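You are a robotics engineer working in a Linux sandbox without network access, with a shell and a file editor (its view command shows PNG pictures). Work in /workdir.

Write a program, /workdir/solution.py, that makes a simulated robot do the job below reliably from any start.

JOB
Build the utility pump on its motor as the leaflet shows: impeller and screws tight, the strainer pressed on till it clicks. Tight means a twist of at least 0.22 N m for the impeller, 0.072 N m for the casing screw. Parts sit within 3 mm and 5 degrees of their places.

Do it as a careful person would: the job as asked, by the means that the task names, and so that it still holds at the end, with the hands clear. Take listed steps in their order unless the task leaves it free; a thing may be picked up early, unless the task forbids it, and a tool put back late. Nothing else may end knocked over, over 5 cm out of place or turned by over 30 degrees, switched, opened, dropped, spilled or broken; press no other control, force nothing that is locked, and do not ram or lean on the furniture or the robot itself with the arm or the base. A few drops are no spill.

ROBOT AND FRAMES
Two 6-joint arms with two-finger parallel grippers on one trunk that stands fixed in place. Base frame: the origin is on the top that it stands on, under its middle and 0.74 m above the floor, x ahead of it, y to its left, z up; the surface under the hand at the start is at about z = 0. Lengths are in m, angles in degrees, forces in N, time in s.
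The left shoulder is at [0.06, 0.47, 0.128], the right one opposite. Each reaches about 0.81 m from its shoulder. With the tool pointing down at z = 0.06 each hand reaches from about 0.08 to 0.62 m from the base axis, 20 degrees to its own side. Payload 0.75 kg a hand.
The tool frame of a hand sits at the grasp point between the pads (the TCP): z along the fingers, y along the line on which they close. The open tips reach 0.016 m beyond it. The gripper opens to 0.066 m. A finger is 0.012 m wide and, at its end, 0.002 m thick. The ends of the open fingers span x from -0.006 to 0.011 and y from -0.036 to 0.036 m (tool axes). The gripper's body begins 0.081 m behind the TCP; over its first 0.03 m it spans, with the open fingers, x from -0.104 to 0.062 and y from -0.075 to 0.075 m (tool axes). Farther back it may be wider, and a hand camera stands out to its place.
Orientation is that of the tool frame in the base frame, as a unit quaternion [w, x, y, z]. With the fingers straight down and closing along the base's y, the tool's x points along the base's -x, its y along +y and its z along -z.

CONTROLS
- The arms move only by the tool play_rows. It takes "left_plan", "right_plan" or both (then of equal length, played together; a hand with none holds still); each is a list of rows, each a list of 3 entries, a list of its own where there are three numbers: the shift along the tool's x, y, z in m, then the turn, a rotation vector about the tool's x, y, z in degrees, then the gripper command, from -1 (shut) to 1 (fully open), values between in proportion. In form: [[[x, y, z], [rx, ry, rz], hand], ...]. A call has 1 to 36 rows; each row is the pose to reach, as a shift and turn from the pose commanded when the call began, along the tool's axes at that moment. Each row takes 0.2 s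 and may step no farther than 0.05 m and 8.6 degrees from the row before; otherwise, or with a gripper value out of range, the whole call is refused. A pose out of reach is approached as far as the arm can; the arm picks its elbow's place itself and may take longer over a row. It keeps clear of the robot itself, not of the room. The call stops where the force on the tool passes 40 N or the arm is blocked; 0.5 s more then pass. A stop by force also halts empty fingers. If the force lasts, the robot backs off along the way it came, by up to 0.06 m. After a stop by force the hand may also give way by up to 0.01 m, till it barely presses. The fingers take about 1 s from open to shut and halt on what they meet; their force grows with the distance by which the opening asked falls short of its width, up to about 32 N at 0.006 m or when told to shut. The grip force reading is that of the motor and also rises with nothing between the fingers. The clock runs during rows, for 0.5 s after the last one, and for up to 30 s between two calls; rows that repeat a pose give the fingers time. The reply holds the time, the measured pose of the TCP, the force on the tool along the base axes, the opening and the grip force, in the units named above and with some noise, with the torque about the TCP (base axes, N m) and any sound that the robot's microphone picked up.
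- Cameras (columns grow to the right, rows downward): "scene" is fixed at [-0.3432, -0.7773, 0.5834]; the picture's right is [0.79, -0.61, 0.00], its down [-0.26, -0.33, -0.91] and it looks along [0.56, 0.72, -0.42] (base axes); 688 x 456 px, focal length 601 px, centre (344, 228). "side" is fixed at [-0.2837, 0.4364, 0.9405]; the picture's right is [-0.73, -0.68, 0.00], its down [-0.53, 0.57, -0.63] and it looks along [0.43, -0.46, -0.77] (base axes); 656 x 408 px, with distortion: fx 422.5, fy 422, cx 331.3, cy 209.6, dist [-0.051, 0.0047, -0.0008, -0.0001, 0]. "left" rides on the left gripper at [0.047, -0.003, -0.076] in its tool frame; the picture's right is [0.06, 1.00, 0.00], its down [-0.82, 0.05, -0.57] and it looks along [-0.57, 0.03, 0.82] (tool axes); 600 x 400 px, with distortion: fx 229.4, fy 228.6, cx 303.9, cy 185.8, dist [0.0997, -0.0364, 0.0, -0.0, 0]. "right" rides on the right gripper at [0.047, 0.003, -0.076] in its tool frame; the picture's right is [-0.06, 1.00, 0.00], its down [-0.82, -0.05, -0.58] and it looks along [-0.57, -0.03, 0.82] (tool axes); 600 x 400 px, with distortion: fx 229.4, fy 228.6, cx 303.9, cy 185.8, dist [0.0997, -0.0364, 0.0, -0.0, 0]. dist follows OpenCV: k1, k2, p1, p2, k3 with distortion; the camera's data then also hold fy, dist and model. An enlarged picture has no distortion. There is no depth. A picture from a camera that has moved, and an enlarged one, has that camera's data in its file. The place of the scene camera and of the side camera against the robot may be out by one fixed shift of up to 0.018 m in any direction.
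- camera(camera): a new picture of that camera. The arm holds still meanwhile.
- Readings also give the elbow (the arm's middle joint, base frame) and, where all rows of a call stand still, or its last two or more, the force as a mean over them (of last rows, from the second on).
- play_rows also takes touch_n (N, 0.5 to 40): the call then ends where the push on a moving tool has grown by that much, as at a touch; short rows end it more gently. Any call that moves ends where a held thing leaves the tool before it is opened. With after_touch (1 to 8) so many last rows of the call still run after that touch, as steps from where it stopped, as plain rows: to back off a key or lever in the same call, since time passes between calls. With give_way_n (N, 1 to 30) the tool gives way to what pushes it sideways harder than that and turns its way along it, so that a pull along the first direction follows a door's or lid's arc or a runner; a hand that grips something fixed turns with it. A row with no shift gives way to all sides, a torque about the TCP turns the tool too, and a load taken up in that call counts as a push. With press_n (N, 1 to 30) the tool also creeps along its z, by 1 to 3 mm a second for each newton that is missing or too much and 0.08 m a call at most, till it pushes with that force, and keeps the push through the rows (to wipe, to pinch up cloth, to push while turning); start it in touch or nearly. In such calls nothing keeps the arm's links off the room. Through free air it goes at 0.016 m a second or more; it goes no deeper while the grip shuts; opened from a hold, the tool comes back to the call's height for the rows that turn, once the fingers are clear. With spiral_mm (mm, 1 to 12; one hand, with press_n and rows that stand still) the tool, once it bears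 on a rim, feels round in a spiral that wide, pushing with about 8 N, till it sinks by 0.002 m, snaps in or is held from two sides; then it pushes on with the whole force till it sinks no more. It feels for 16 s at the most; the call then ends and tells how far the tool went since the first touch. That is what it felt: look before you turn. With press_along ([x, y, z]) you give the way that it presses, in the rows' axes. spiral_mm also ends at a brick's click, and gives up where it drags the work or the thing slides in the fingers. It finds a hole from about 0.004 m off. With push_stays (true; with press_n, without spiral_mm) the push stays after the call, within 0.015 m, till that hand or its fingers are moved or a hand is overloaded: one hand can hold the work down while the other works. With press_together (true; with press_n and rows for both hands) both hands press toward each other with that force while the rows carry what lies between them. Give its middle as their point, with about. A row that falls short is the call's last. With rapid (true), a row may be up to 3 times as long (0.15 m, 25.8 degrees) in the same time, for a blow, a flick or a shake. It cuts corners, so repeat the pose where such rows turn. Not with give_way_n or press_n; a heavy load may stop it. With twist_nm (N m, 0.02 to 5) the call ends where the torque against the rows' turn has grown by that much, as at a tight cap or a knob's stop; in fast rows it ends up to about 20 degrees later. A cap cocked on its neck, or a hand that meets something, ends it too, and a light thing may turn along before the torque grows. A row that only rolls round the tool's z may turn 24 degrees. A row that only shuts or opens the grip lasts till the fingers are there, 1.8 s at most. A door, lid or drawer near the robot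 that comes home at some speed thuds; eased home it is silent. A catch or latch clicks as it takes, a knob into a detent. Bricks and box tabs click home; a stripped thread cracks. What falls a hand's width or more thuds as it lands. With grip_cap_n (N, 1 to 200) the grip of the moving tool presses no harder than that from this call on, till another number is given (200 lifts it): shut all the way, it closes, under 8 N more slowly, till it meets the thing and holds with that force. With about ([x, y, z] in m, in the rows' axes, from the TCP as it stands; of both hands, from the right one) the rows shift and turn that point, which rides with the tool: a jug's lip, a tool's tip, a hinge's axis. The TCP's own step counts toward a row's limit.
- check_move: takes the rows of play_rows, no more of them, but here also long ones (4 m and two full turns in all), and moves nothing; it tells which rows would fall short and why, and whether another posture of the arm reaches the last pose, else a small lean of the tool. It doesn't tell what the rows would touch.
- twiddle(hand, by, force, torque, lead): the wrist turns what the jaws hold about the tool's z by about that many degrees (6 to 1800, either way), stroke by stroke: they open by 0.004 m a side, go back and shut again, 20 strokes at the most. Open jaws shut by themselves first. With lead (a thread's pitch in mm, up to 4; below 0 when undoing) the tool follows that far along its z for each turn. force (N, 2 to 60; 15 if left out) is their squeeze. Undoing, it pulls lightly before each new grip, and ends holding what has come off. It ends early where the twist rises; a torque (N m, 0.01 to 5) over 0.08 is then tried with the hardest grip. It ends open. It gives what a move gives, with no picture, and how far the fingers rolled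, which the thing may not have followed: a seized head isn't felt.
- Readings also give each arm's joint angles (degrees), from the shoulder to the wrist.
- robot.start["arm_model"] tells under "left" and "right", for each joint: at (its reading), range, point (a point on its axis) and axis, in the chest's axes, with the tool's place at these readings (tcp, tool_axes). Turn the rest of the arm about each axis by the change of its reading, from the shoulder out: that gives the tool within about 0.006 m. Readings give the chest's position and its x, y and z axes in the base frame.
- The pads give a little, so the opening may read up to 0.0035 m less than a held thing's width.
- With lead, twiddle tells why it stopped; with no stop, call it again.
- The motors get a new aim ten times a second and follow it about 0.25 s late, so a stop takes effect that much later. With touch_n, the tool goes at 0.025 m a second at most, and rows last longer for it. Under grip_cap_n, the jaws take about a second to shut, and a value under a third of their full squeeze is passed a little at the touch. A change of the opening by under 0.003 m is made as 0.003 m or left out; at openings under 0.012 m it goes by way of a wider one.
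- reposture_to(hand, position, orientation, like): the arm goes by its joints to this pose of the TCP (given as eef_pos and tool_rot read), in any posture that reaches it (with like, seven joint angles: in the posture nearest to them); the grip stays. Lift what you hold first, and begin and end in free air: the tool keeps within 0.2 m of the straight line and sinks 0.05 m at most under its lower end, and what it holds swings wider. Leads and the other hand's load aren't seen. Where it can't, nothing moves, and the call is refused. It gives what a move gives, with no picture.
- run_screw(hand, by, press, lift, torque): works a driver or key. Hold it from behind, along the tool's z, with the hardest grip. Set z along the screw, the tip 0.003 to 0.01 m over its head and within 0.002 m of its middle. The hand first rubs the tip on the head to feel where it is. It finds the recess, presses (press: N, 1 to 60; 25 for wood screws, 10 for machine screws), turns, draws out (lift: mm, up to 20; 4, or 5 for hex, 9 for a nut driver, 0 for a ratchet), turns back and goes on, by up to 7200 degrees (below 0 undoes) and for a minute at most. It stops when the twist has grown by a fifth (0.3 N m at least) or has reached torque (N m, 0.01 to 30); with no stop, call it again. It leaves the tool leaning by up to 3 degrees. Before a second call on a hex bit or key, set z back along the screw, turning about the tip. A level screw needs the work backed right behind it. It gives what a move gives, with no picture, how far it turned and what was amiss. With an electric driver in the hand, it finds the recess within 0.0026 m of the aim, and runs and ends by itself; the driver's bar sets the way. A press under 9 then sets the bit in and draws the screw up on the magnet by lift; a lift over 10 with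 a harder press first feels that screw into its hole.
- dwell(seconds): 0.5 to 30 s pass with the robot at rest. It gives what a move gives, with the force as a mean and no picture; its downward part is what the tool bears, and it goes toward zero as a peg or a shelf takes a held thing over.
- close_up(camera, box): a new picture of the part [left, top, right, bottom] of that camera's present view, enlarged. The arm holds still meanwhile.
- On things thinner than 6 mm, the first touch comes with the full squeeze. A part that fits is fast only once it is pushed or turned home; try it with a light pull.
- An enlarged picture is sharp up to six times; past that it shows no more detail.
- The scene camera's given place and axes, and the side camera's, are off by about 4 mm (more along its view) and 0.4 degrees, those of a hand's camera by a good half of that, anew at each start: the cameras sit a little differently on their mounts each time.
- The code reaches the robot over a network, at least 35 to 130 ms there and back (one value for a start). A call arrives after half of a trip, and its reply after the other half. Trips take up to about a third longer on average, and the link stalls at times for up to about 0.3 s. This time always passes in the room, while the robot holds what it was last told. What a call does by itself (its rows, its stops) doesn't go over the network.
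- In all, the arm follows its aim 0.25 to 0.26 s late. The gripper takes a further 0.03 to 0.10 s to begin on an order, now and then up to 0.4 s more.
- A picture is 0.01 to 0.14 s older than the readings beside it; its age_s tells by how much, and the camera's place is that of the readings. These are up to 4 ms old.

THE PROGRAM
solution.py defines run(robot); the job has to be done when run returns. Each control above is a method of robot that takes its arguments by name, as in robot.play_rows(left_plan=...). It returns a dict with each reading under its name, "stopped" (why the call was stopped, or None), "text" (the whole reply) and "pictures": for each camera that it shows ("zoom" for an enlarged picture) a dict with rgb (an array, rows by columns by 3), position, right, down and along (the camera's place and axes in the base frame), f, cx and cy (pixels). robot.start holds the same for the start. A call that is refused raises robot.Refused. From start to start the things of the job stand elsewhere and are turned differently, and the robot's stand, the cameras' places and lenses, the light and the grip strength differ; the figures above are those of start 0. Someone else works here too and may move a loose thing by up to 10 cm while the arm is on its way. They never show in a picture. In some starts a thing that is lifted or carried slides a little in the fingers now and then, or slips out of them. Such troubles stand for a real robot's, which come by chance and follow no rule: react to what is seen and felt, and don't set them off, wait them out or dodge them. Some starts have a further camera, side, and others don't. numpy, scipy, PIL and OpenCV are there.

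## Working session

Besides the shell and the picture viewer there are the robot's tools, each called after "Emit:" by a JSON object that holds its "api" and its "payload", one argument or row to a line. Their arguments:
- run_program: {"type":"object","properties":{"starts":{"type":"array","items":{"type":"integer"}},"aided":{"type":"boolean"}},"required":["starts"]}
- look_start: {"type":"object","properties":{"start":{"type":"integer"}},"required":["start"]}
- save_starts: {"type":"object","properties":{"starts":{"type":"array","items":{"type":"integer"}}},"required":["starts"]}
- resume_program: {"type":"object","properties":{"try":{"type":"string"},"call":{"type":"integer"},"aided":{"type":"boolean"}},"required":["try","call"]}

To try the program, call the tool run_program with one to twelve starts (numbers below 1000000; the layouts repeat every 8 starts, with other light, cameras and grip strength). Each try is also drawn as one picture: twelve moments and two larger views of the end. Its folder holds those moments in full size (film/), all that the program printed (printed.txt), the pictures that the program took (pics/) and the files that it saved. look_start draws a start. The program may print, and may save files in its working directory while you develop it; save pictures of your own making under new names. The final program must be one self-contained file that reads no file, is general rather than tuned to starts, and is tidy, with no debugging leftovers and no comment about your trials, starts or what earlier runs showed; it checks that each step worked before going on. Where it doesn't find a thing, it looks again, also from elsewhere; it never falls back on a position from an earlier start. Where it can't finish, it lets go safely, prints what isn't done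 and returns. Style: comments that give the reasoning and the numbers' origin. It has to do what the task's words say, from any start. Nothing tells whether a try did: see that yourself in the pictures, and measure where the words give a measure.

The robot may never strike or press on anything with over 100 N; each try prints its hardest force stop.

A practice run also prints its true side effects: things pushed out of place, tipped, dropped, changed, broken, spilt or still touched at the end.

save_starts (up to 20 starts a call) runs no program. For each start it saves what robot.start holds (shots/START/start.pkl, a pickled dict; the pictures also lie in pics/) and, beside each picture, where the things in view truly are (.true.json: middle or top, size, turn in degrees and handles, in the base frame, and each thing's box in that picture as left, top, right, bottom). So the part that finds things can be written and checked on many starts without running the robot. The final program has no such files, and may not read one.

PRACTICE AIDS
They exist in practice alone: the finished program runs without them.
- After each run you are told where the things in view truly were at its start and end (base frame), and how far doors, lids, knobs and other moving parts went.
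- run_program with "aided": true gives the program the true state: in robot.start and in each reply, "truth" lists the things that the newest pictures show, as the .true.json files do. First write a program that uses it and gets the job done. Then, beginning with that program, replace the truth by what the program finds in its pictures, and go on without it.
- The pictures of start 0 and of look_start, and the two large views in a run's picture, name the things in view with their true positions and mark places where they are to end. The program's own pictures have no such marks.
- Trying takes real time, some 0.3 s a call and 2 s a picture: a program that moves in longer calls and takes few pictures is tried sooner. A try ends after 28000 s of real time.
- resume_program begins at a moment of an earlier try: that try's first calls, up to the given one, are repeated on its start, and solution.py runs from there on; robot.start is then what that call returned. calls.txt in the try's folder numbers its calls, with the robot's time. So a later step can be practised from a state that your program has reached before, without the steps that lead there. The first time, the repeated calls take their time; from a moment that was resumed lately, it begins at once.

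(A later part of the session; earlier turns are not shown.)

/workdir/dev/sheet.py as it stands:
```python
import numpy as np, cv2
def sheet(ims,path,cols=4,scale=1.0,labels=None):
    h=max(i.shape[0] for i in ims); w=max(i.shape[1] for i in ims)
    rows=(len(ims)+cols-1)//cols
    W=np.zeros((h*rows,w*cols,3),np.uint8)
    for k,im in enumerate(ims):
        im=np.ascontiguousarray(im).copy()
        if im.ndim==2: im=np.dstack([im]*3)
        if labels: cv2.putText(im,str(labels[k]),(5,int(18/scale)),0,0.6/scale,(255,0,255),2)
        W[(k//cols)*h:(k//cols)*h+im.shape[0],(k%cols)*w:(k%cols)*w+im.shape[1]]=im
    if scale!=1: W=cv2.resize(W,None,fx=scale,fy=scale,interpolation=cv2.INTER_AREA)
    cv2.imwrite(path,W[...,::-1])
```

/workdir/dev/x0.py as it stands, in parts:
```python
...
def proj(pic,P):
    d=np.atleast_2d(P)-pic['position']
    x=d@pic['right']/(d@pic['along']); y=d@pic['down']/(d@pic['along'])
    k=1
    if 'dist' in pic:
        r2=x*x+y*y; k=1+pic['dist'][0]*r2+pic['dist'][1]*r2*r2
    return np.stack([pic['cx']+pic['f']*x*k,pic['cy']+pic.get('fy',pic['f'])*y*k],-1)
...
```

View /workdir/v/a.png

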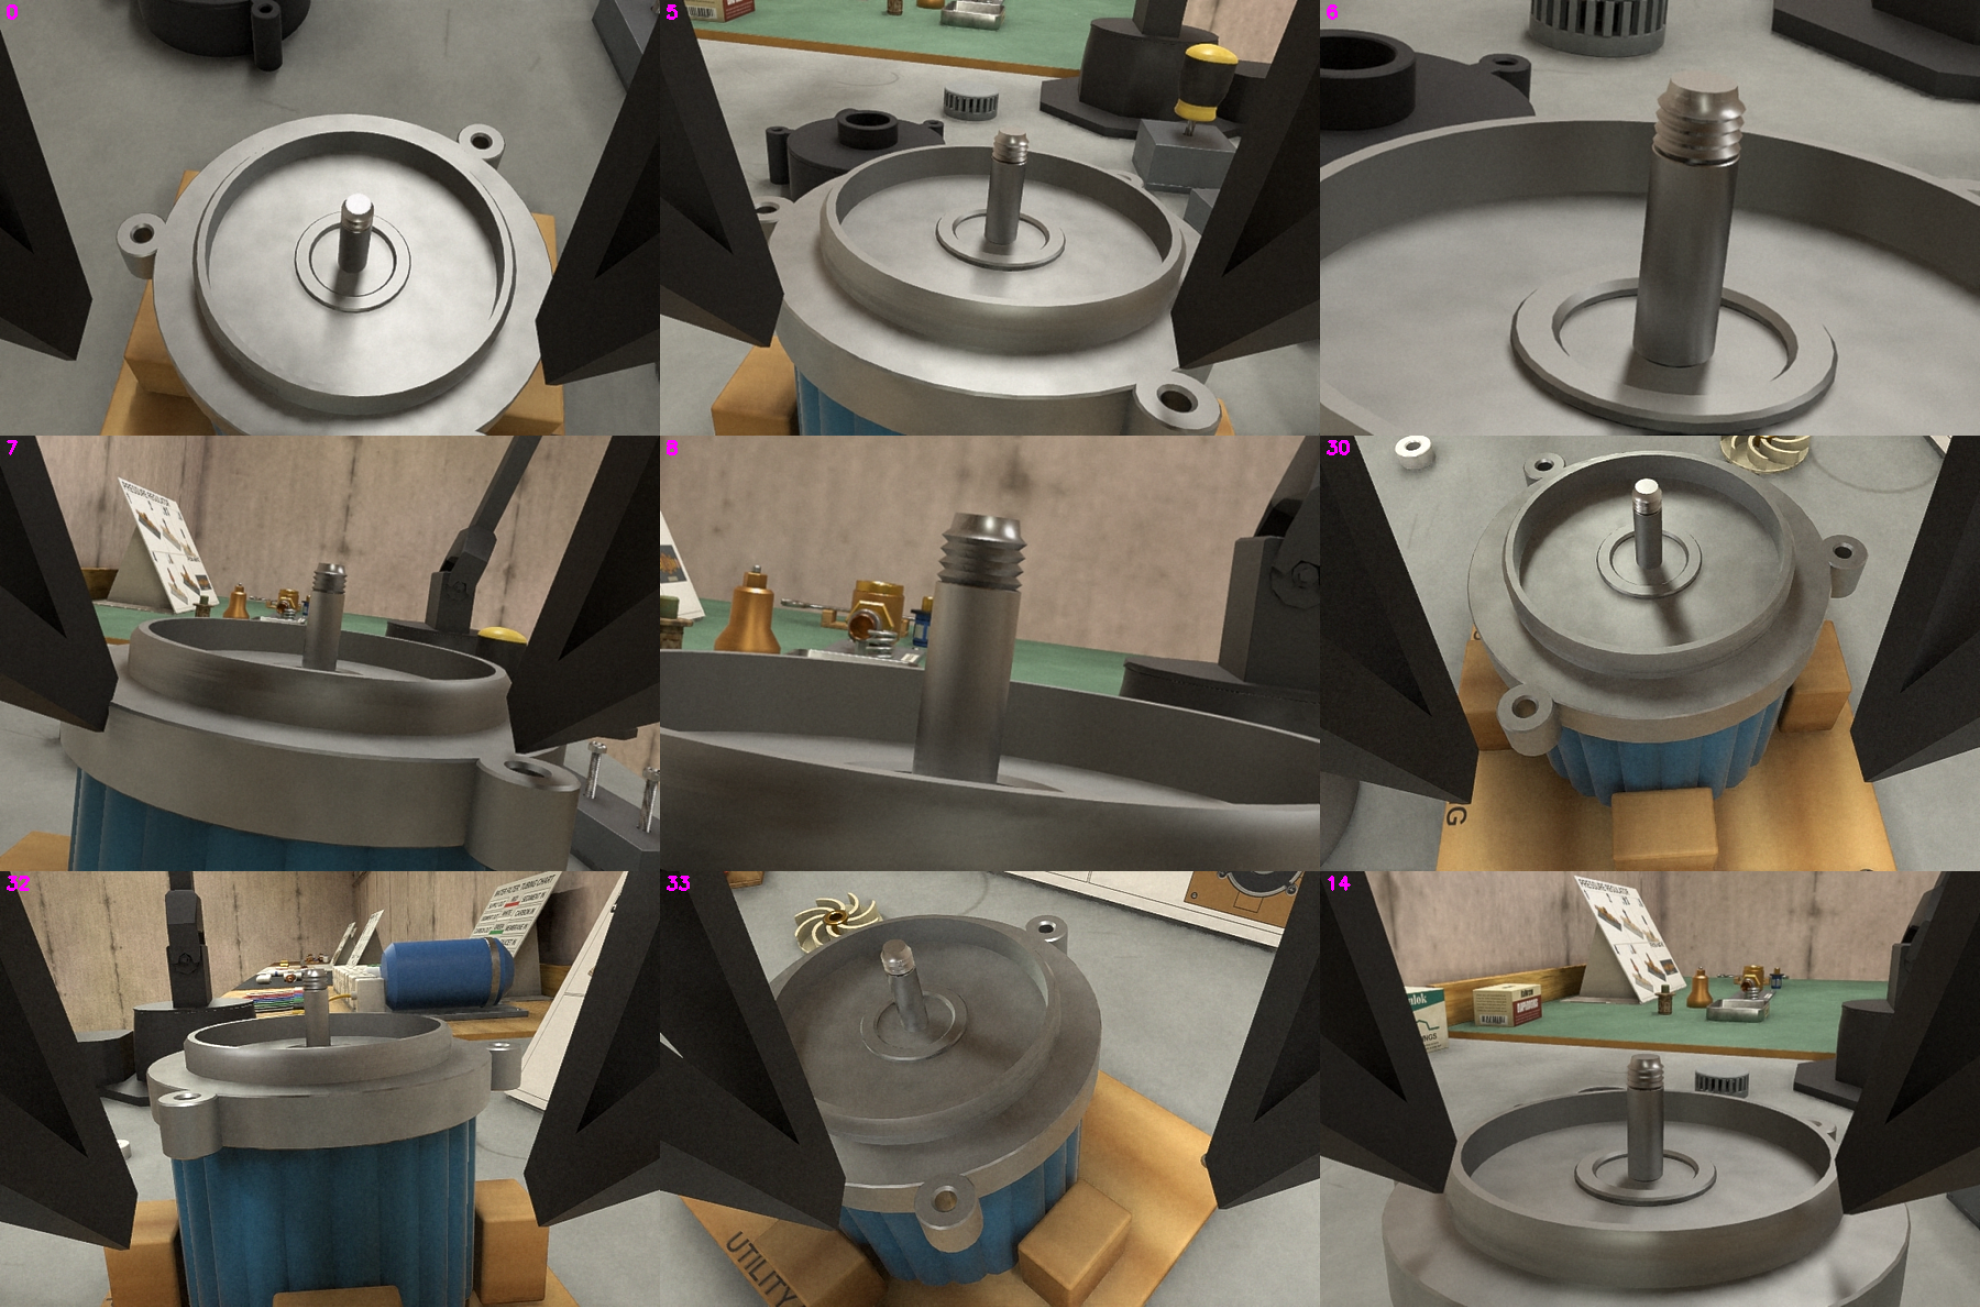

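```bash
cd /workdir; mkdir -p src; cat > src/a_geom.py <<'EOF'
import cv2
import numpy as np
from scipy.spatial.transform import Rotation

MM = 0.001
UP = np.array([0.0, 0.0, 1.0])


# ---------------------------------------------------------------------------------------
# Poses are 4 x 4 matrices, lengths are in m and angles in degrees unless said otherwise.
# ---------------------------------------------------------------------------------------

def pose(rotation=None, position=(0, 0, 0)):
    result = np.eye(4)
    if rotation is not None:
        result[:3, :3] = rotation
    result[:3, 3] = position
    return result


def shift(x=0.0, y=0.0, z=0.0):
    return pose(None, (x, y, z))


def spin(vector):
    """The rotation matrix of a rotation vector in radians."""
    return cv2.Rodrigues(np.asarray(vector, float))[0]


def spin_vector(rotation):
    return Rotation.from_matrix(rotation).as_rotvec()


def turn_z(degrees):
    return pose(spin(UP * np.radians(degrees)))


def inverse(frame):
    return pose(frame[:3, :3].T, -frame[:3, :3].T @ frame[:3, 3])


def carry(frame, points):
    return np.asarray(points) @ frame[:3, :3].T + frame[:3, 3]


def nudge(frame, step):
    """The frame shifted by step[:3] and turned by step[3:] (radians), in its own axes."""
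    return frame @ pose(spin(step[3:]), step[:3])


def gap(frame, other):
    """The step with which nudge() takes frame to other."""
    between = inverse(frame) @ other
    return np.r_[between[:3, 3], spin_vector(between[:3, :3])]


def unit(vector):
    return vector / np.linalg.norm(vector, axis=-1, keepdims=True)


def wrap(degrees, period=360.0):
    return (degrees + period / 2) % period - period / 2


def bearing(vector):
    return float(np.degrees(np.arctan2(vector[1], vector[0])))


def angle_between(a, b):
    return float(np.degrees(np.arctan2(np.linalg.norm(np.cross(a, b)), np.dot(a, b))))


def swing(a, b):
    """The smallest rotation that takes direction a to direction b."""
    axis = np.cross(a, b)
    return spin(axis / max(np.linalg.norm(axis), 1e-12) * np.radians(angle_between(a, b)))


def polar(radius, degrees, z=0.0):
    angle = np.radians(degrees)
    return np.array([radius * np.cos(angle), radius * np.sin(angle), z])
EOF
cat > src/b_vision.py <<'EOF'
from a_geom import *  # BUILD-DROP


# ---------------------------------------------------------------------------------------
# Seeing: the outline of a part of known shape is laid over the edges in a picture.
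# Edges, unlike colours, stay where they are when the light changes.
# ---------------------------------------------------------------------------------------

class Shape:
    """What a part looks like, in mm in its own frame (z up its axis).

    tubes   (x, y, inner radius, outer radius, bottom, top): solids that hide edges
    boxes   (x0, x1, y0, y1, z0, z1): likewise
    circles (x, y, z, radius) and lines (from, to): edges that show
    sides   (x, y, radius, bottom, top): round walls, whose outline moves with the eye
    """

    def __init__(self, tubes=(), boxes=(), circles=(), lines=(), sides=()):
        self.tubes = np.reshape(tubes, (-1, 6)) * MM
        self.boxes = np.reshape(boxes, (-1, 3, 2)) * MM
        self.circles = np.reshape(circles, (-1, 4)) * MM
        self.lines = np.reshape(lines, (-1, 2, 3)) * MM
        self.sides = np.reshape(sides, (-1, 5)) * MM

    def __add__(self, other):
        both = Shape()
        for name, rows in vars(self).items():
            setattr(both, name, np.concatenate([rows, getattr(other, name)]))
        return both

    def hides(self, points, eye):
        """Which points are hidden from the eye. Solids shrink by 0.15 mm, or each would
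        hide its own edges."""
        slack = 0.15 * MM
        ray = eye - points
        ray[np.abs(ray) < 1e-9] = 1e-9
        hidden = np.zeros(len(points), bool)
        flat = np.sum(ray[:, :2] ** 2, 1)
        for x, y, inner, outer, bottom, top in self.tubes:
            ends = (np.array([[bottom + slack], [top - slack]]) - points[:, 2]) / ray[:, 2]
            first, last = np.maximum(ends.min(0), 0), np.minimum(ends.max(0), 1)
            start = points[:, :2] - (x, y)
            nearest = np.clip(-np.sum(start * ray[:, :2], 1) / flat, first, last)
            out = [np.hypot(*(start + t[:, None] * ray[:, :2]).T) for t in (first, last, nearest)]
            hidden |= ((first < last) & (out[2] < outer - slack)
                       & (np.maximum(out[0], out[1]) > inner + slack))
        for box in self.boxes:
            ends = ((box + (slack, -slack))[None] - points[:, :, None]) / ray[:, :, None]
            hidden |= np.maximum(ends.min(2).max(1), 0) < np.minimum(ends.max(2).min(1), 1)
        return hidden

    def edges(self, eye, spacing):
        """Points on the edges that the eye sees, with their directions and edge numbers."""
        points, ways = [], []
        for x, y, z, radius in self.circles:
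            angle = np.linspace(0, 2 * np.pi, max(12, int(2 * np.pi * radius / spacing)), False)
            cos, sin = np.cos(angle), np.sin(angle)
            points.append(np.c_[x + radius * cos, y + radius * sin, z + 0 * cos])
            ways.append(np.c_[-sin, cos, 0 * cos])
        lines = list(self.lines)
        for x, y, radius, bottom, top in self.sides:
            toward = eye[:2] - (x, y)
            half = np.degrees(np.arccos(min(1, radius / max(np.linalg.norm(toward), 1e-9))))
            for side in (-half, half):
                foot = polar(radius, bearing(toward) + side) + (x, y, 0)
                lines.append((foot + bottom * UP, foot + top * UP))
        for start, end in lines:
            count = max(1, int(np.linalg.norm(end - start) / spacing))
            points.append(start + np.outer((np.arange(count) + 0.5) / count, end - start))
            ways.append(np.tile(unit(end - start), (count, 1)))
        numbers = np.concatenate([np.full(len(p), i) for i, p in enumerate(points)])
        points, ways = np.concatenate(points), np.concatenate(ways)
        seen = ~self.hides(points, eye)
        return points[seen], ways[seen], numbers[seen]


class Picture:
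    """An undistorted picture. `frame` is the camera's pose (x right, y down, z ahead)."""

    def __init__(self, data):
        self.rgb = np.asarray(data["rgb"])
        self.f, self.centre = data["f"], np.array([data["cx"], data["cy"]]) - 0.5
        axes = np.column_stack([data["right"], data["down"], data["along"]])
        self.frame = pose(Rotation.from_matrix(axes).as_matrix(), data["position"])
        self.size = np.array(self.rgb.shape[1::-1])
        self.masked = np.zeros(self.rgb.shape[:2], np.uint8)
        # On a log scale an edge between two blacks counts like one between two whites.
        self.tone = np.log(self.rgb.astype(np.float32) + 20)
        self._slopes = {}

    def pixel(self, points):
        """Where points given in the camera's frame show."""
        return self.centre + self.f * points[..., :2] / np.maximum(points[..., 2:], 1e-6)

    def ray(self, pixels):
        flat = (np.asarray(pixels, float) - self.centre) / self.f
        return np.concatenate([flat, np.ones_like(flat[..., :1])], -1)

    def shows(self, pixels, border=3):
        inside = np.all((pixels > border) & (pixels < self.size - 1 - border), -1)
        column, row = np.clip(np.rint(pixels), 0, self.size - 1).astype(int).T
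        return inside & (self.masked[row, column] == 0)

    def slopes(self, blur):
        """The tone's gradients along columns and rows, and the level that grain gives them."""
        if blur not in self._slopes:
            soft = cv2.GaussianBlur(self.tone, (0, 0), blur)
            along = [cv2.Scharr(soft, -1, *way, scale=1 / 32) for way in ((1, 0), (0, 1))]
            grain = np.sqrt(np.median(np.mean(along[0][::3, ::3] ** 2 + along[1][::3, ::3] ** 2, -1)))
            self._slopes[blur] = (*along, float(grain) + 0.001 / blur)
        return self._slopes[blur]

    def edge_field(self, blur):
        """Per pixel, an edge's direction as a doubled angle, of length 1 where it is clear."""
        dx, dy, grain = self.slopes(blur)
        xx, yy, xy = np.mean(dx * dx, -1), np.mean(dy * dy, -1), np.mean(dx * dy, -1)
        field = np.dstack([xx - yy, 2 * xy]) / (xx + yy + (3 * grain) ** 2)[..., None]
        field[self.masked > 0] = 0
        return field

    def outline(self, shape, place, step, screens=()):
        """The edges of a shape at `place` (in the camera's frame), `step` pixels apart, but
        for those behind screens, which are (shape, place) pairs."""
        points, ways, numbers = shape.edges(inverse(place)[:3, 3],
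                                            step * np.linalg.norm(place[:3, 3]) / self.f)
        here = carry(place, points)
        pixels = self.pixel(here)
        along = self.pixel(here + 1e-5 * ways @ place[:3, :3].T) - pixels
        keep = (here[:, 2] > 0.02) & self.shows(pixels) & (np.linalg.norm(along, axis=1) > 1e-9)
        for screen, at in screens:
            keep &= ~screen.hides(carry(inverse(at), here), inverse(at)[:3, 3])
        normals = unit(along[keep])[:, ::-1] * (1, -1)
        return points[keep], pixels[keep], normals, numbers[keep]

    def across(self, pixels, normals, reach, blur):
        """For each outline point, how far along its normal the likeliest edge lies, and
        how clear that is (0 to 1)."""
        dx, dy, grain = self.slopes(blur)
        steps = np.arange(-np.ceil(reach) - 1, np.ceil(reach) + 1.1, 0.5, dtype=np.float32)
        grid = (pixels[:, None] + steps[:, None] * normals[:, None]).astype(np.float32)
        gx, gy = (cv2.remap(d, grid[..., 0], grid[..., 1], cv2.INTER_CUBIC) for d in (dx, dy))
        nx, ny = normals[:, 0, None, None], normals[:, 1, None, None]
        power = np.mean((gx * nx + gy * ny) ** 2, -1)
        skew = np.mean((gx * ny - gy * nx) ** 2, -1)
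        clear = (power / (power + 6 * skew + (3 * grain) ** 2))[:, 1:-1]
        before, at, after = (np.sqrt(power[:, i:len(steps) - 2 + i]) for i in range(3))
        merit = ((at >= before) & (at > after)) * clear * at ** 0.3
        best = np.argmax(merit * np.exp(-(steps[1:-1] / reach) ** 2), 1)
        pick = np.arange(len(pixels)), best
        bend = np.maximum(2 * at[pick] - before[pick] - after[pick], 1e-9)
        offsets = steps[1:-1][best] + np.clip(0.25 * (after[pick] - before[pick]) / bend, -0.5, 0.5)
        return offsets, clear[pick] * (merit[pick] > 0)


class Fit:
    """A shape's place, the share of its outline that lies on edges, and how many points."""

    def __init__(self, place, score, count, weight=None):
        self.place, self.score, self.count, self.weight = place, score, count, weight


def fit(picture, shape, place, spread, reaches=(6, 4, 3, 2, 1.5, 1.5), screens=(), expected=None):
    """Draws a shape's outline onto the nearest edges by Gauss-Newton steps.

    spread: how far the shape may be from the expected place, along and about its own axes
    (m, degrees); it holds what the picture leaves open, such as a ring's turn.
    """
    expected = place if expected is None else expected
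    stiffness = np.diag(1 / np.r_[spread[:3], np.radians(spread[3:])] ** 2)
    score, count, weight = 0.0, 0, stiffness
    for reach in reaches:
        points, pixels, normals, _ = picture.outline(shape, place, 3, screens)
        count = len(points)
        if count < 8:
            return Fit(place, 0.0, count, stiffness)
        offsets, clear = picture.across(pixels, normals, reach, 1.0 if reach < 5 else 1.6)
        targets = np.sum(pixels * normals, 1) + offsets
        for _ in range(3):
            here = carry(place, points)
            misses = targets - np.sum(picture.pixel(here) * normals, 1)
            push = np.c_[normals, -np.sum(normals * here[:, :2], 1) / here[:, 2]]
            push = push * (picture.f / here[:, 2:]) @ place[:3, :3]
            rows = np.c_[push, np.cross(points, push)]
            # Neighbouring points err together, so each counts as good to 1.5 px only.
            trust = clear * np.maximum(0, 1 - (misses / reach) ** 2) ** 2 / max(1.5, reach / 2) ** 2
            weight = rows.T @ (rows * trust[:, None]) + stiffness
            pull = rows.T @ (trust * misses) + stiffness @ gap(place, expected)
            place = nudge(place, np.linalg.solve(weight, pull))
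        score = float(np.mean(clear * np.exp(-(misses / 1.0) ** 2)))
    return Fit(place, score, count, weight)


def slide_search(picture, shape, guesses, reach, screens=(), keep=4, blur=1.6):
    """Slides the outline of each guessed place over the picture by up to `reach` (m) and
    gives the places where most of it lies along edges, the best first."""
    depth = np.linalg.norm(guesses[0][:3, 3])
    span = int(min(reach * picture.f / depth, picture.size[0]) / 2) + 1
    field = cv2.GaussianBlur(picture.edge_field(blur), (0, 0), 1.2)[::2, ::2]
    field = np.pad(field, ((span, span), (span, span), (0, 0)))
    found = []
    for place in guesses:
        _, pixels, normals, _ = picture.outline(shape, place, 3, screens)
        if len(pixels) < 8:
            continue
        cells = np.rint(pixels / 2).astype(int)
        low, high = cells.min(0), cells.max(0) + 1
        stencil = np.zeros((*(high - low)[::-1], 2), np.float32)
        np.add.at(stencil, tuple((cells - low).T[::-1]),
                  np.c_[normals[:, 0] ** 2 - normals[:, 1] ** 2, 2 * normals.prod(1)])
        window = field[low[1]:high[1] + 2 * span, low[0]:high[0] + 2 * span]
        match = cv2.matchTemplate(window, stencil, cv2.TM_CCORR) / (len(pixels) + 10)
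        middle = pixels.mean(0)
        for _ in range(2):
            _, value, _, (column, row) = cv2.minMaxLoc(match)
            moved = middle + 2 * (np.array([column, row]) - span)
            found.append((value, pose(swing(picture.ray(middle), picture.ray(moved))) @ place))
            cv2.circle(match, (column, row), 3, -1.0, -1)
    found.sort(key=lambda entry: -entry[0])
    return [place for _, place in found[:keep]]
EOF
cat > dev/dbg.py <<'EOF'
import sys; sys.path[:0]=['/workdir/src','/workdir/dev']
import numpy as np, cv2, pickle, json, glob, time
from sheet import sheet
np.set_printoptions(precision=2,suppress=True,linewidth=200)
def draw(pic,items,scale=1,gamma=0.7,flip=False):
    im=(255*(pic.rgb/255.)**gamma).astype(np.uint8)
    im[pic.masked>0]=im[pic.masked>0]//2+np.array([0,0,60],np.uint8)
    if scale!=1: im=cv2.resize(im,None,fx=scale,fy=scale,interpolation=cv2.INTER_CUBIC)
    im=np.ascontiguousarray(im)
    for it in items:
        shape,place=it[:2]; screens=it[2] if len(it)>2 else ()
        pts,px,n,num=pic.outline(shape,place,5,screens)
        if not len(px): continue
        off,cl=pic.across(px,n,2,1.0)
        for p,o,c in zip(px,off,cl):
            col=(0,255,0) if abs(o)<1 and c>0.4 else (255,0,0)
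            u,v=np.rint((p+0.5)*scale-0.5).astype(int)
            im[max(v-(scale>1),0):v+1,max(u-(scale>1),0):u+1]=col
            if scale==1: im[v:v+2,u:u+2]=col
    return im[::-1,::-1] if flip else im
def load_pic(path):
    d=json.load(open(path.replace('.png','.json'))); d['rgb']=cv2.imread(path)[...,::-1].copy(); return d
EOF
cat > dev/t1.py <<'EOF'
from dbg import *
from b_vision import *
D=pickle.load(open('/workdir/runs/005_start7/D.pkl','rb'))
# rough sizes from the fixed camera's close-up
p=Picture(load_pic('/workdir/runs/003_start7/pics/010_zoom.png'))
def hit(uv,z):
    r=p.frame[:3,:3]@p.ray(uv); c=p.frame[:3,3]; return c+r*(z-c[2])/r[2]
ears=[(284,170),(481,114),(270,70)]
for z in (0.085,0.09,0.095,0.1):
    E=np.array([hit(e,z) for e in ears]); c=E.mean(0); print(z,c*1000,np.linalg.norm(E-c,axis=1)*1000,[round(bearing(e-c),1) for e in E],np.linalg.norm(hit((218,125),z)-hit((468,112),z))*500,np.linalg.norm(hit((251,97),z+.009)-hit((433,92),z+.009))*500)
J=np.array([hit(e,0.012) for e in [(86,274),(270,437)]]); print(J*1000,np.linalg.norm(J[0]-J[1]),bearing(J[0]-J[1]))
EOF
cd dev; python3 t1.py
```

```text
0.085 [225.67   1.72  85.  ] [63.62 63.2  68.63] [123.6, -121.9, 0.6] 57.97232897812375 42.212860702215295
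0.09 [215.84   7.61  90.  ] [62.89 62.47 67.84] [123.6, -121.9, 0.6] 57.30521356985994 41.71682238609059
0.095 [206.    13.51  95.  ] [62.16 61.74 67.05] [123.6, -121.9, 0.6] 56.63809816159615 41.22078406996589
0.1 [196.17  19.41 100.  ] [61.43 61.02 66.27] [123.6, -121.9, 0.6] 55.970982753332414 40.724745753841134
[[280.2  112.09  12.  ]
 [105.63 112.89  12.  ]] 0.174581022616487 -0.26270035319049173
```

```bash
cd /workdir/dev; cat > geo.py <<'EOF'
from dbg import *
from b_vision import *
from scipy.optimize import least_squares
def bundle(make,par,views,free,reaches=(5,4,3,2,1.5),prior=None,spread=(0.02,0.02,0.02,8,8,20)):
    """views: list of [picture, place, screens]; alternately refit poses and parameters (joint GN)."""
    par=dict(par)
    for reach in reaches:
        sh=make(par); blocks=[]
        for v in views:
            pic,place=v[0],v[1]
            eye=inverse(place)[:3,3]; sp=3*np.linalg.norm(place[:3,3])/pic.f
            pts,px,n,num=pic.outline(sh,place,3,v[2] if len(v)>2 else ())
            if len(pts)<8: blocks.append(None); continue
            off,cl=pic.across(px,n,reach,1.0)
            # derivative of each point wrt parameters: same edge number, same angle/fraction
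            dP=[]
            for k in free:
                p2=dict(par); p2[k]+=0.01; s2=make(p2)
                d=np.zeros_like(pts); nc=len(sh.circles); nl=len(sh.lines)
                for e in np.unique(num):
                    m=num==e
                    if e<nc:
                        a,b=sh.circles[e],s2.circles[e]; u=(pts[m]-a[:3])/a[3]; d[m]=b[:3]-a[:3]+u*(b[3]-a[3])
                    elif e<nc+nl:
                        a,b=sh.lines[e-nc],s2.lines[e-nc]; f=((pts[m]-a[0])@(a[1]-a[0])/np.sum((a[1]-a[0])**2))[:,None]; d[m]=(b[0]-a[0])*(1-f)+(b[1]-a[1])*f
                    else:
                        a,b=sh.sides[(e-nc-nl)//2],s2.sides[(e-nc-nl)//2]; u=(pts[m,:2]-a[:2])/a[2]; d[m,:2]=b[:2]-a[:2]+u*(b[2]-a[2])
                dP.append(d/0.01)
            here=carry(place,pts)
            push=np.c_[n,-np.sum(n*here[:,:2],1)/here[:,2]]*(pic.f/here[:,2:])@place[:3,:3]
            A=np.c_[push,np.cross(pts,push)]; B=np.stack([np.sum(push*d,1) for d in dP],1) if free else np.zeros((len(pts),0))
            blocks.append((A,B,off,cl))
        N=6*len(views)+len(free); x=np.zeros(N); F=6*len(views)
        for it in range(4):
            H=np.zeros((N,N)); g=np.zeros(N)
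            H[np.arange(F),np.arange(F)]+=np.tile(1/np.r_[spread[:3],np.radians(spread[3:])]**2,len(views)); H[np.arange(F,N),np.arange(F,N)]+=1/1.0**2
            for i,b in enumerate(blocks):
                if b is None: continue
                A,B,off,cl=b; idx=np.r_[6*i:6*i+6,F:N]; J=np.c_[A,B]; r=off-J@x[idx]
                w=cl*np.maximum(0,1-(r/reach)**2)**2
                H[np.ix_(idx,idx)]+=J.T@(J*w[:,None]); g[idx]+=J.T@(w*off)
            x=np.linalg.solve(H,g)
        for i,v in enumerate(views): v[1]=nudge(v[1],x[6*i:6*i+6])
        for j,k in enumerate(free): par[k]+=x[F+j]
    sd=np.sqrt(np.diag(np.linalg.inv(H))[F:])
    print(' '.join(f'{k}={par[k]:.2f}({s:.2f})' for k,s in zip(free,sd)))
    return par
def dark_mask(pic):
    m=(cv2.blur(pic.rgb,(5,5)).max(2)<48).astype(np.uint8)
    n,lab,st,_=cv2.connectedComponentsWithStats(m)
    keep=np.zeros(n,bool); keep[lab[-1,:]]=True; keep[lab[:,0]]=True; keep[lab[:,-1]]=True; keep[0]=False
    pic.masked=cv2.dilate(keep[lab].astype(np.uint8),np.ones((9,9)))
def motor(p):
    E=[polar(p['Re'],a)[:2] for a in (0,120,240)]
    return Shape(tubes=[(0,0,0,p['Rf'],-p['Hf'],0),(0,0,p['Ri'],p['Rs'],0,p['Hs']-3),(0,0,p['Ri'],p['Rt'],0,p['Hs']),(0,0,0,p['rs'],0,p['Hsh']),(0,0,p['c1'],p['c2'],0,p['Hc'])]+[(*e,0,p['re'],-p['He'],p['ze']) for e in E],
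      circles=[(0,0,0,p['Rf']),(0,0,p['Hs'],p['Ri']),(0,0,p['Hs'],p['Rt']),(0,0,-p['Hf'],p['Rf']),(0,0,p['Hsh'],p['rt']),(0,0,p['Hc'],p['c2']),(0,0,p['Hc'],p['c1'])]+[(*e,p['ze'],p['re']) for e in E]+[(*e,p['ze']-p['dh'],p['rh']) for e in E],
      sides=[(0,0,p['rs'],1,p['Hsh']-7),(0,0,p['Rf'],-p['Hf'],0)]+[(*e,p['re'],-p['He'],p['ze']) for e in E])
EOF
cat > t2.py <<'EOF'
from geo import *
D=pickle.load(open('/workdir/runs/005_start7/D.pkl','rb'))
P=dict(Rf=55,Hf=12,Ri=41,Rs=45,Rt=43.5,Hs=9,rs=4,Hsh=30,rt=3,c1=12,c2=15.5,Hc=1.5,Re=61,re=6,He=12,ze=0,rh=2.7,dh=0.5)
W=shift(0.19,0.02,0.1)
ims=[];V=[];I=[0,1,2,3,5,7,12,13,14,30,31,32,33,34]
for i in I:
    pic=Picture(D[i]['zoom']); dark_mask(pic); sh=motor(P)
    g=inverse(pic.frame)@W
    gs=[]
    for s in (0.88,0.92,0.96,1,1.04,1.08,1.12):
        h=g.copy(); h[:3,3]*=s; gs.append(h)
    best=None
    for c in slide_search(pic,sh,gs,0.03,blur=2.5):
        f=fit(pic,sh,c,(0.01,0.01,0.01,5,5,8),(12,10,8,6,4,3,2))
        if best is None or f.score>best.score: best=f
    w=pic.frame@best.place
    print(i,round(best.score,2),w[:3,3]*1000,np.degrees(spin_vector(w[:3,:3])))
    V.append([pic,best.place]); ims.append(draw(pic,[(sh,best.place)],flip=True))
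sheet(ims,'../v/a.png',4,0.83,I)
pickle.dump([v[1] for v in V],open('mot_places.pkl','wb'))
EOF
time python3 t2.py
```

```text
0 0.37 [168.12  19.74  97.18] [-4.06 -1.06 -2.52]
1 0.36 [169.87  22.56  97.74] [-4.41 -0.82  0.87]
2 0.37 [169.62  21.88  94.63] [-5.19  0.65 -3.78]
3 0.34 [169.87  21.11  92.46] [-5.91 -0.62 -2.43]
5 0.2 [175.43  32.32 105.96] [ 0.22 -1.   -0.27]
7 0.24 [177.47  30.79  97.94] [ 1.95 -3.68 -1.96]
12 0.15 [197.93  15.63  71.23] [ 4.87  4.29 -0.72]
13 0.16 [188.05   3.53  68.52] [6.94 1.94 0.75]
14 0.16 [186.8    5.13  68.99] [7.19 2.16 1.33]
30 0.3 [177.45  36.24 102.08] [-0.79 -1.71  2.44]
31 0.31 [176.27  36.25 101.45] [ 2.47 -1.63  0.82]
32 0.26 [167.62  16.84 107.64] [-0.84  0.77  5.5 ]
33 0.29 [176.15  34.7  104.74] [ 0.24 -1.08  3.4 ]
34 0.29 [176.06  36.12 101.9 ] [-1.16 -0.45  3.29]
real	0m3.867s
user	0m3.674s
sys	0m0.388s
```

View /workdir/v/a.png

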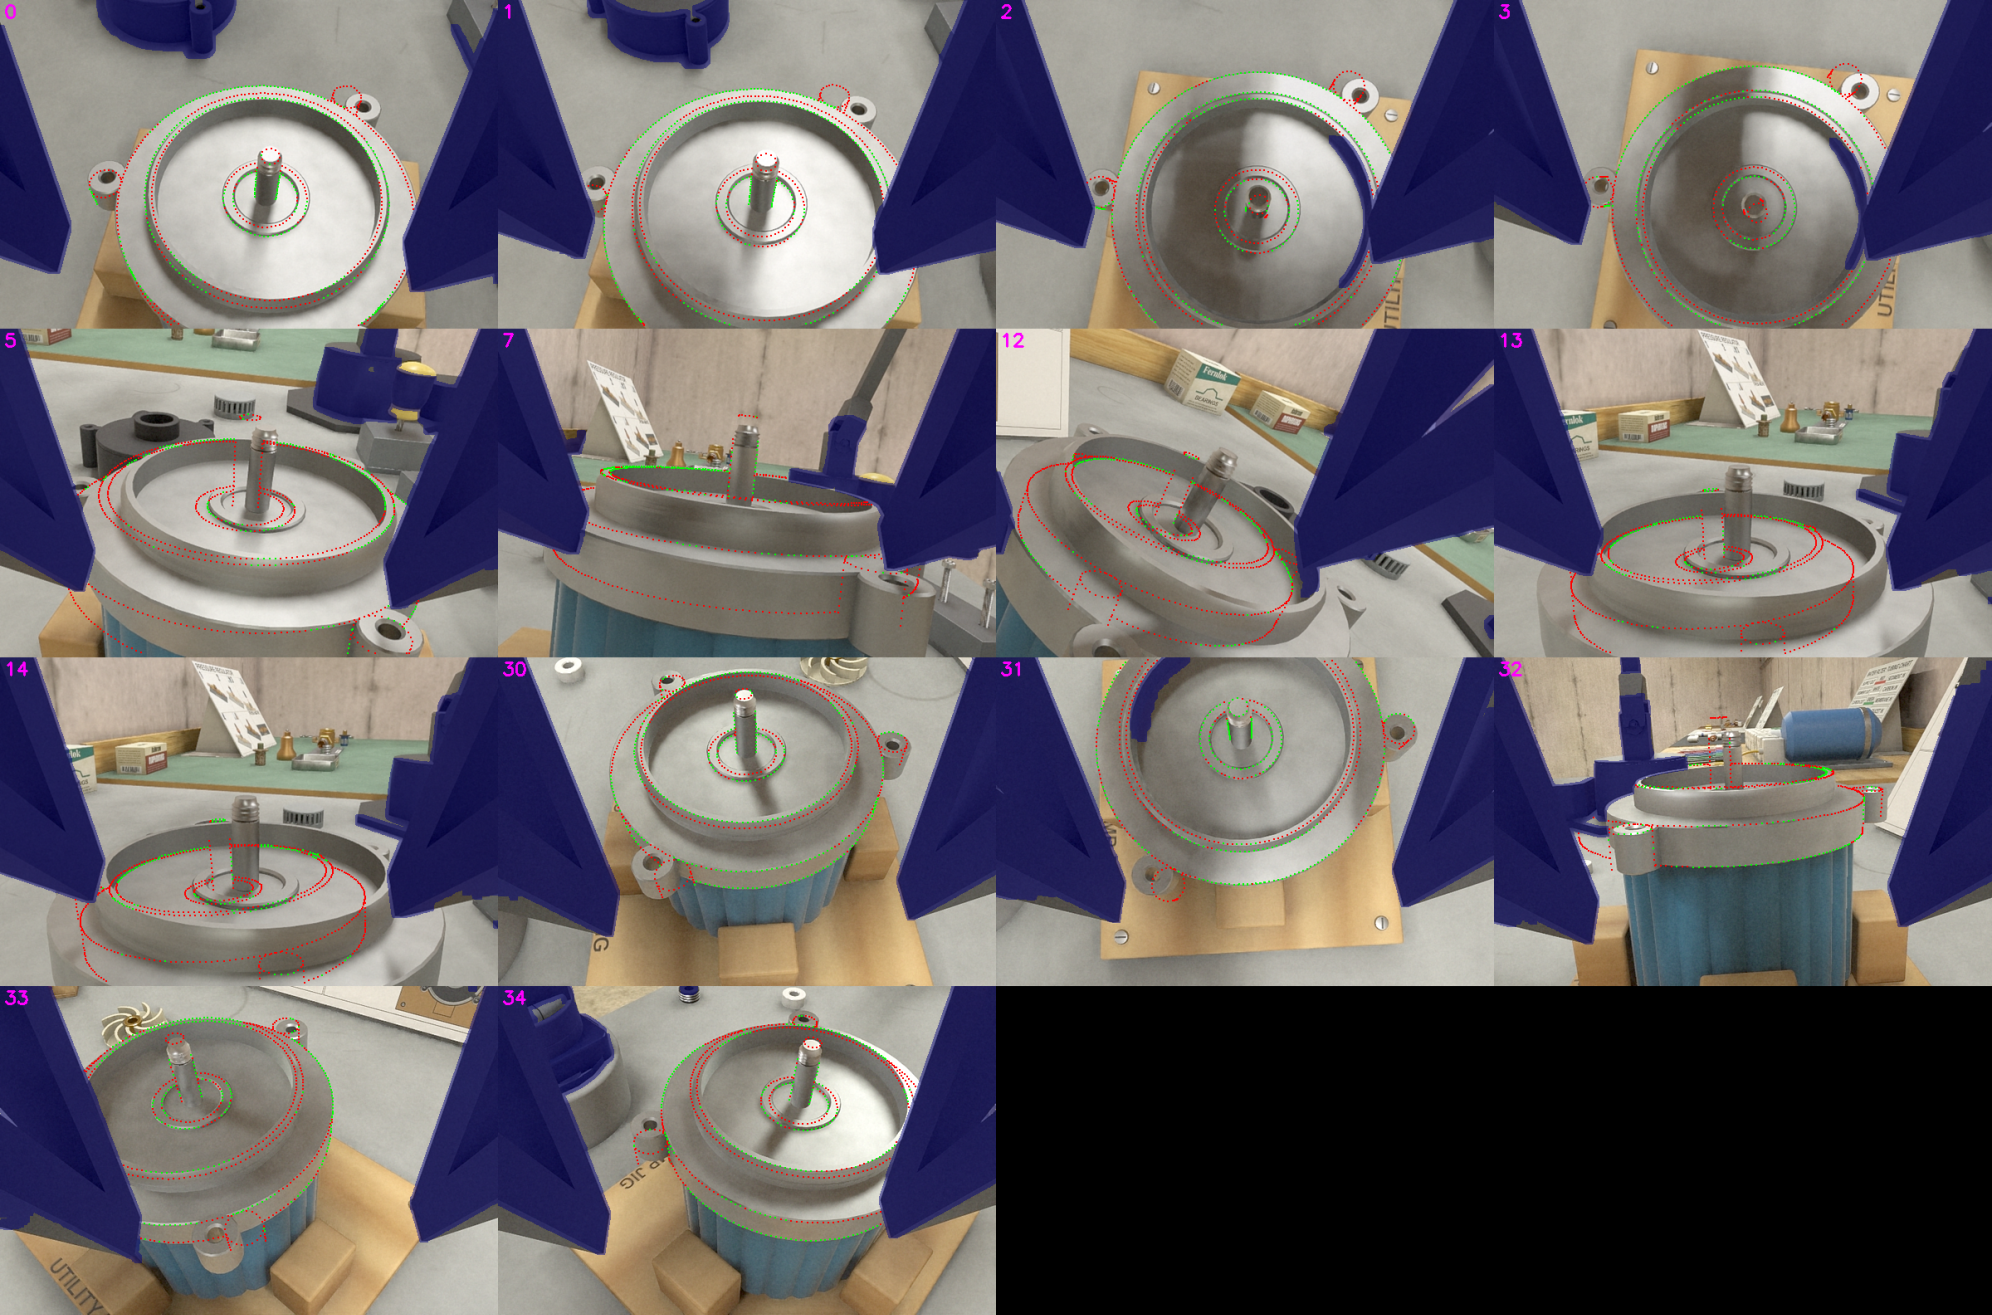

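```bash
cd /workdir/dev; sed -i "s/for a in (0,120,240)/for a in (0,p['A1'],-p['A2'])/" geo.py; cat > t2.py <<'EOF'
from geo import *
D=pickle.load(open('/workdir/runs/005_start7/D.pkl','rb'))
P=dict(Rf=55,Hf=14,Ri=39.5,Rs=44,Rt=42,Hs=9,rs=4,Hsh=29,rt=3,c1=12,c2=15.5,Hc=1.5,Re=61,re=6.5,He=14,ze=0,rh=2.7,dh=0.5,A1=127,A2=127)
def find(pic,sh,W):
    g=inverse(pic.frame)@W
    gs=[]
    for yaw in (-4,0,4):
      for s in (0.92,0.95,0.975,1,1.025,1.05,1.08):
        h=g@turn_z(yaw); h[:3,3]*=s; gs.append(h)
    best=None
    for c in slide_search(pic,sh,gs,0.03,blur=2.5,keep=8):
        f=fit(pic,sh,c,(0.01,0.01,0.01,5,5,8),(12,10,8,6,4,3,2))
        if best is None or f.score>best.score: best=f
    return best
def Wof(i): return pose(spin(np.radians([-4.3,-1,0])),(0.169,0.021,0.096)) if i<30 else pose(spin(np.radians([-0.5,-1,3])),(0.176,0.036,0.102))
def run(I,P):
    V=[]
    for i in I:
        pic=Picture(D[i]['zoom']); dark_mask(pic)
        b=find(pic,motor(P),Wof(i)); V.append([pic,b.place])
        w=pic.frame@b.place
        print(i,round(b.score,2),w[:3,3]*1000,np.degrees(spin_vector(w[:3,:3])))
    return V
free=[k for k in P if k!='Rf']
I=[0,1,2,3,30,31,33,34]
V=run(I,P); P=bundle(motor,P,V,free,(8,6,5,4,3,3,2,2))
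I=[0,1,2,3,5,7,12,13,14,30,31,32,33,34]
V=run(I,P); P=bundle(motor,P,V,free,(4,3,3,2,2,1.5))
sheet([draw(v[0],[(motor(P),v[1])],flip=True) for v in V],'../v/a.png',4,0.83,I)
pickle.dump((P,dict(zip(I,[v[1] for v in V]))),open('mot_places.pkl','wb'))
EOF
time python3 t2.py
```

```text
0 0.58 [168.06  20.15  99.87] [-1.72 -0.7  -3.62]
1 0.53 [169.72  21.88  99.71] [-1.61 -0.6  -2.98]
2 0.47 [169.85  21.01  96.46] [-1.24  0.92 -3.  ]
3 0.46 [170.22  20.91  95.14] [-1.63  1.51 -3.28]
30 0.33 [177.4   36.51 103.26] [-0.78 -1.78  0.43]
31 0.47 [176.24  36.34 101.92] [ 1.02 -1.58  2.47]
33 0.41 [176.37  35.01 105.48] [ 0.42 -0.66  0.84]
34 0.5 [176.15  36.41 103.74] [ 0.1  -1.51  1.9 ]
Hf=14.61(0.08) Ri=39.73(0.01) Rs=44.00(1.00) Rt=41.81(0.01) Hs=9.03(0.03) rs=4.00(0.02) Hsh=27.76(0.07) rt=3.04(0.03) c1=12.18(0.02) c2=15.48(0.02) Hc=1.80(0.04) Re=60.68(0.03) re=7.18(0.02) He=14.00(1.00) ze=-0.25(0.05) rh=2.70(1.00) dh=0.50(1.00) A1=125.20(0.11) A2=125.20(0.04)
0 0.7 [168.06  20.24  99.76] [-1.85 -0.73 -4.7 ]
1 0.66 [169.74  21.93  99.46] [-1.86 -0.68 -4.67]
2 0.65 [169.76  20.94  95.98] [-1.2   1.16 -4.44]
3 0.61 [170.18  20.89  95.01] [-1.6   1.47 -4.28]
5 0.59 [171.93  25.51 103.8 ] [-1.55 -3.5  -3.61]
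7 0.15 [170.66  31.7   85.36] [ 1.32 -1.85  3.69]
12 0.49 [170.24  40.53  91.78] [ 3.5  -3.57  9.96]
13 0.47 [167.88  40.7   91.39] [ 3.91 -2.73 -3.9 ]
14 0.5 [168.13  40.96  91.25] [ 3.9  -2.74 -3.84]
30 0.51 [177.24  36.71 103.87] [ 0.56 -1.18 -0.31]
31 0.6 [176.22  36.32 101.88] [ 0.72 -1.45 -0.67]
32 0.39 [173.22  35.55 104.38] [-0.1  -0.86  0.44]
33 0.47 [176.65  35.44 104.95] [ 0.59 -0.97 -0.45]
34 0.58 [175.84  37.   103.03] [ 0.42 -1.18 -0.38]
Hf=14.37(0.04) Ri=39.73(0.01) Rs=44.00(1.00) Rt=41.83(0.01) Hs=9.04(0.02) rs=4.03(0.02) Hsh=27.77(0.03) rt=3.02(0.03) c1=12.17(0.01) c2=15.51(0.01) Hc=1.89(0.02) Re=60.64(0.03) re=7.16(0.02) He=14.00(1.00) ze=-0.14(0.03) rh=2.70(1.00) dh=0.50(1.00) A1=125.28(0.09) A2=125.18(0.04)
real	0m15.064s
user	0m14.802s
sys	0m0.563s
```

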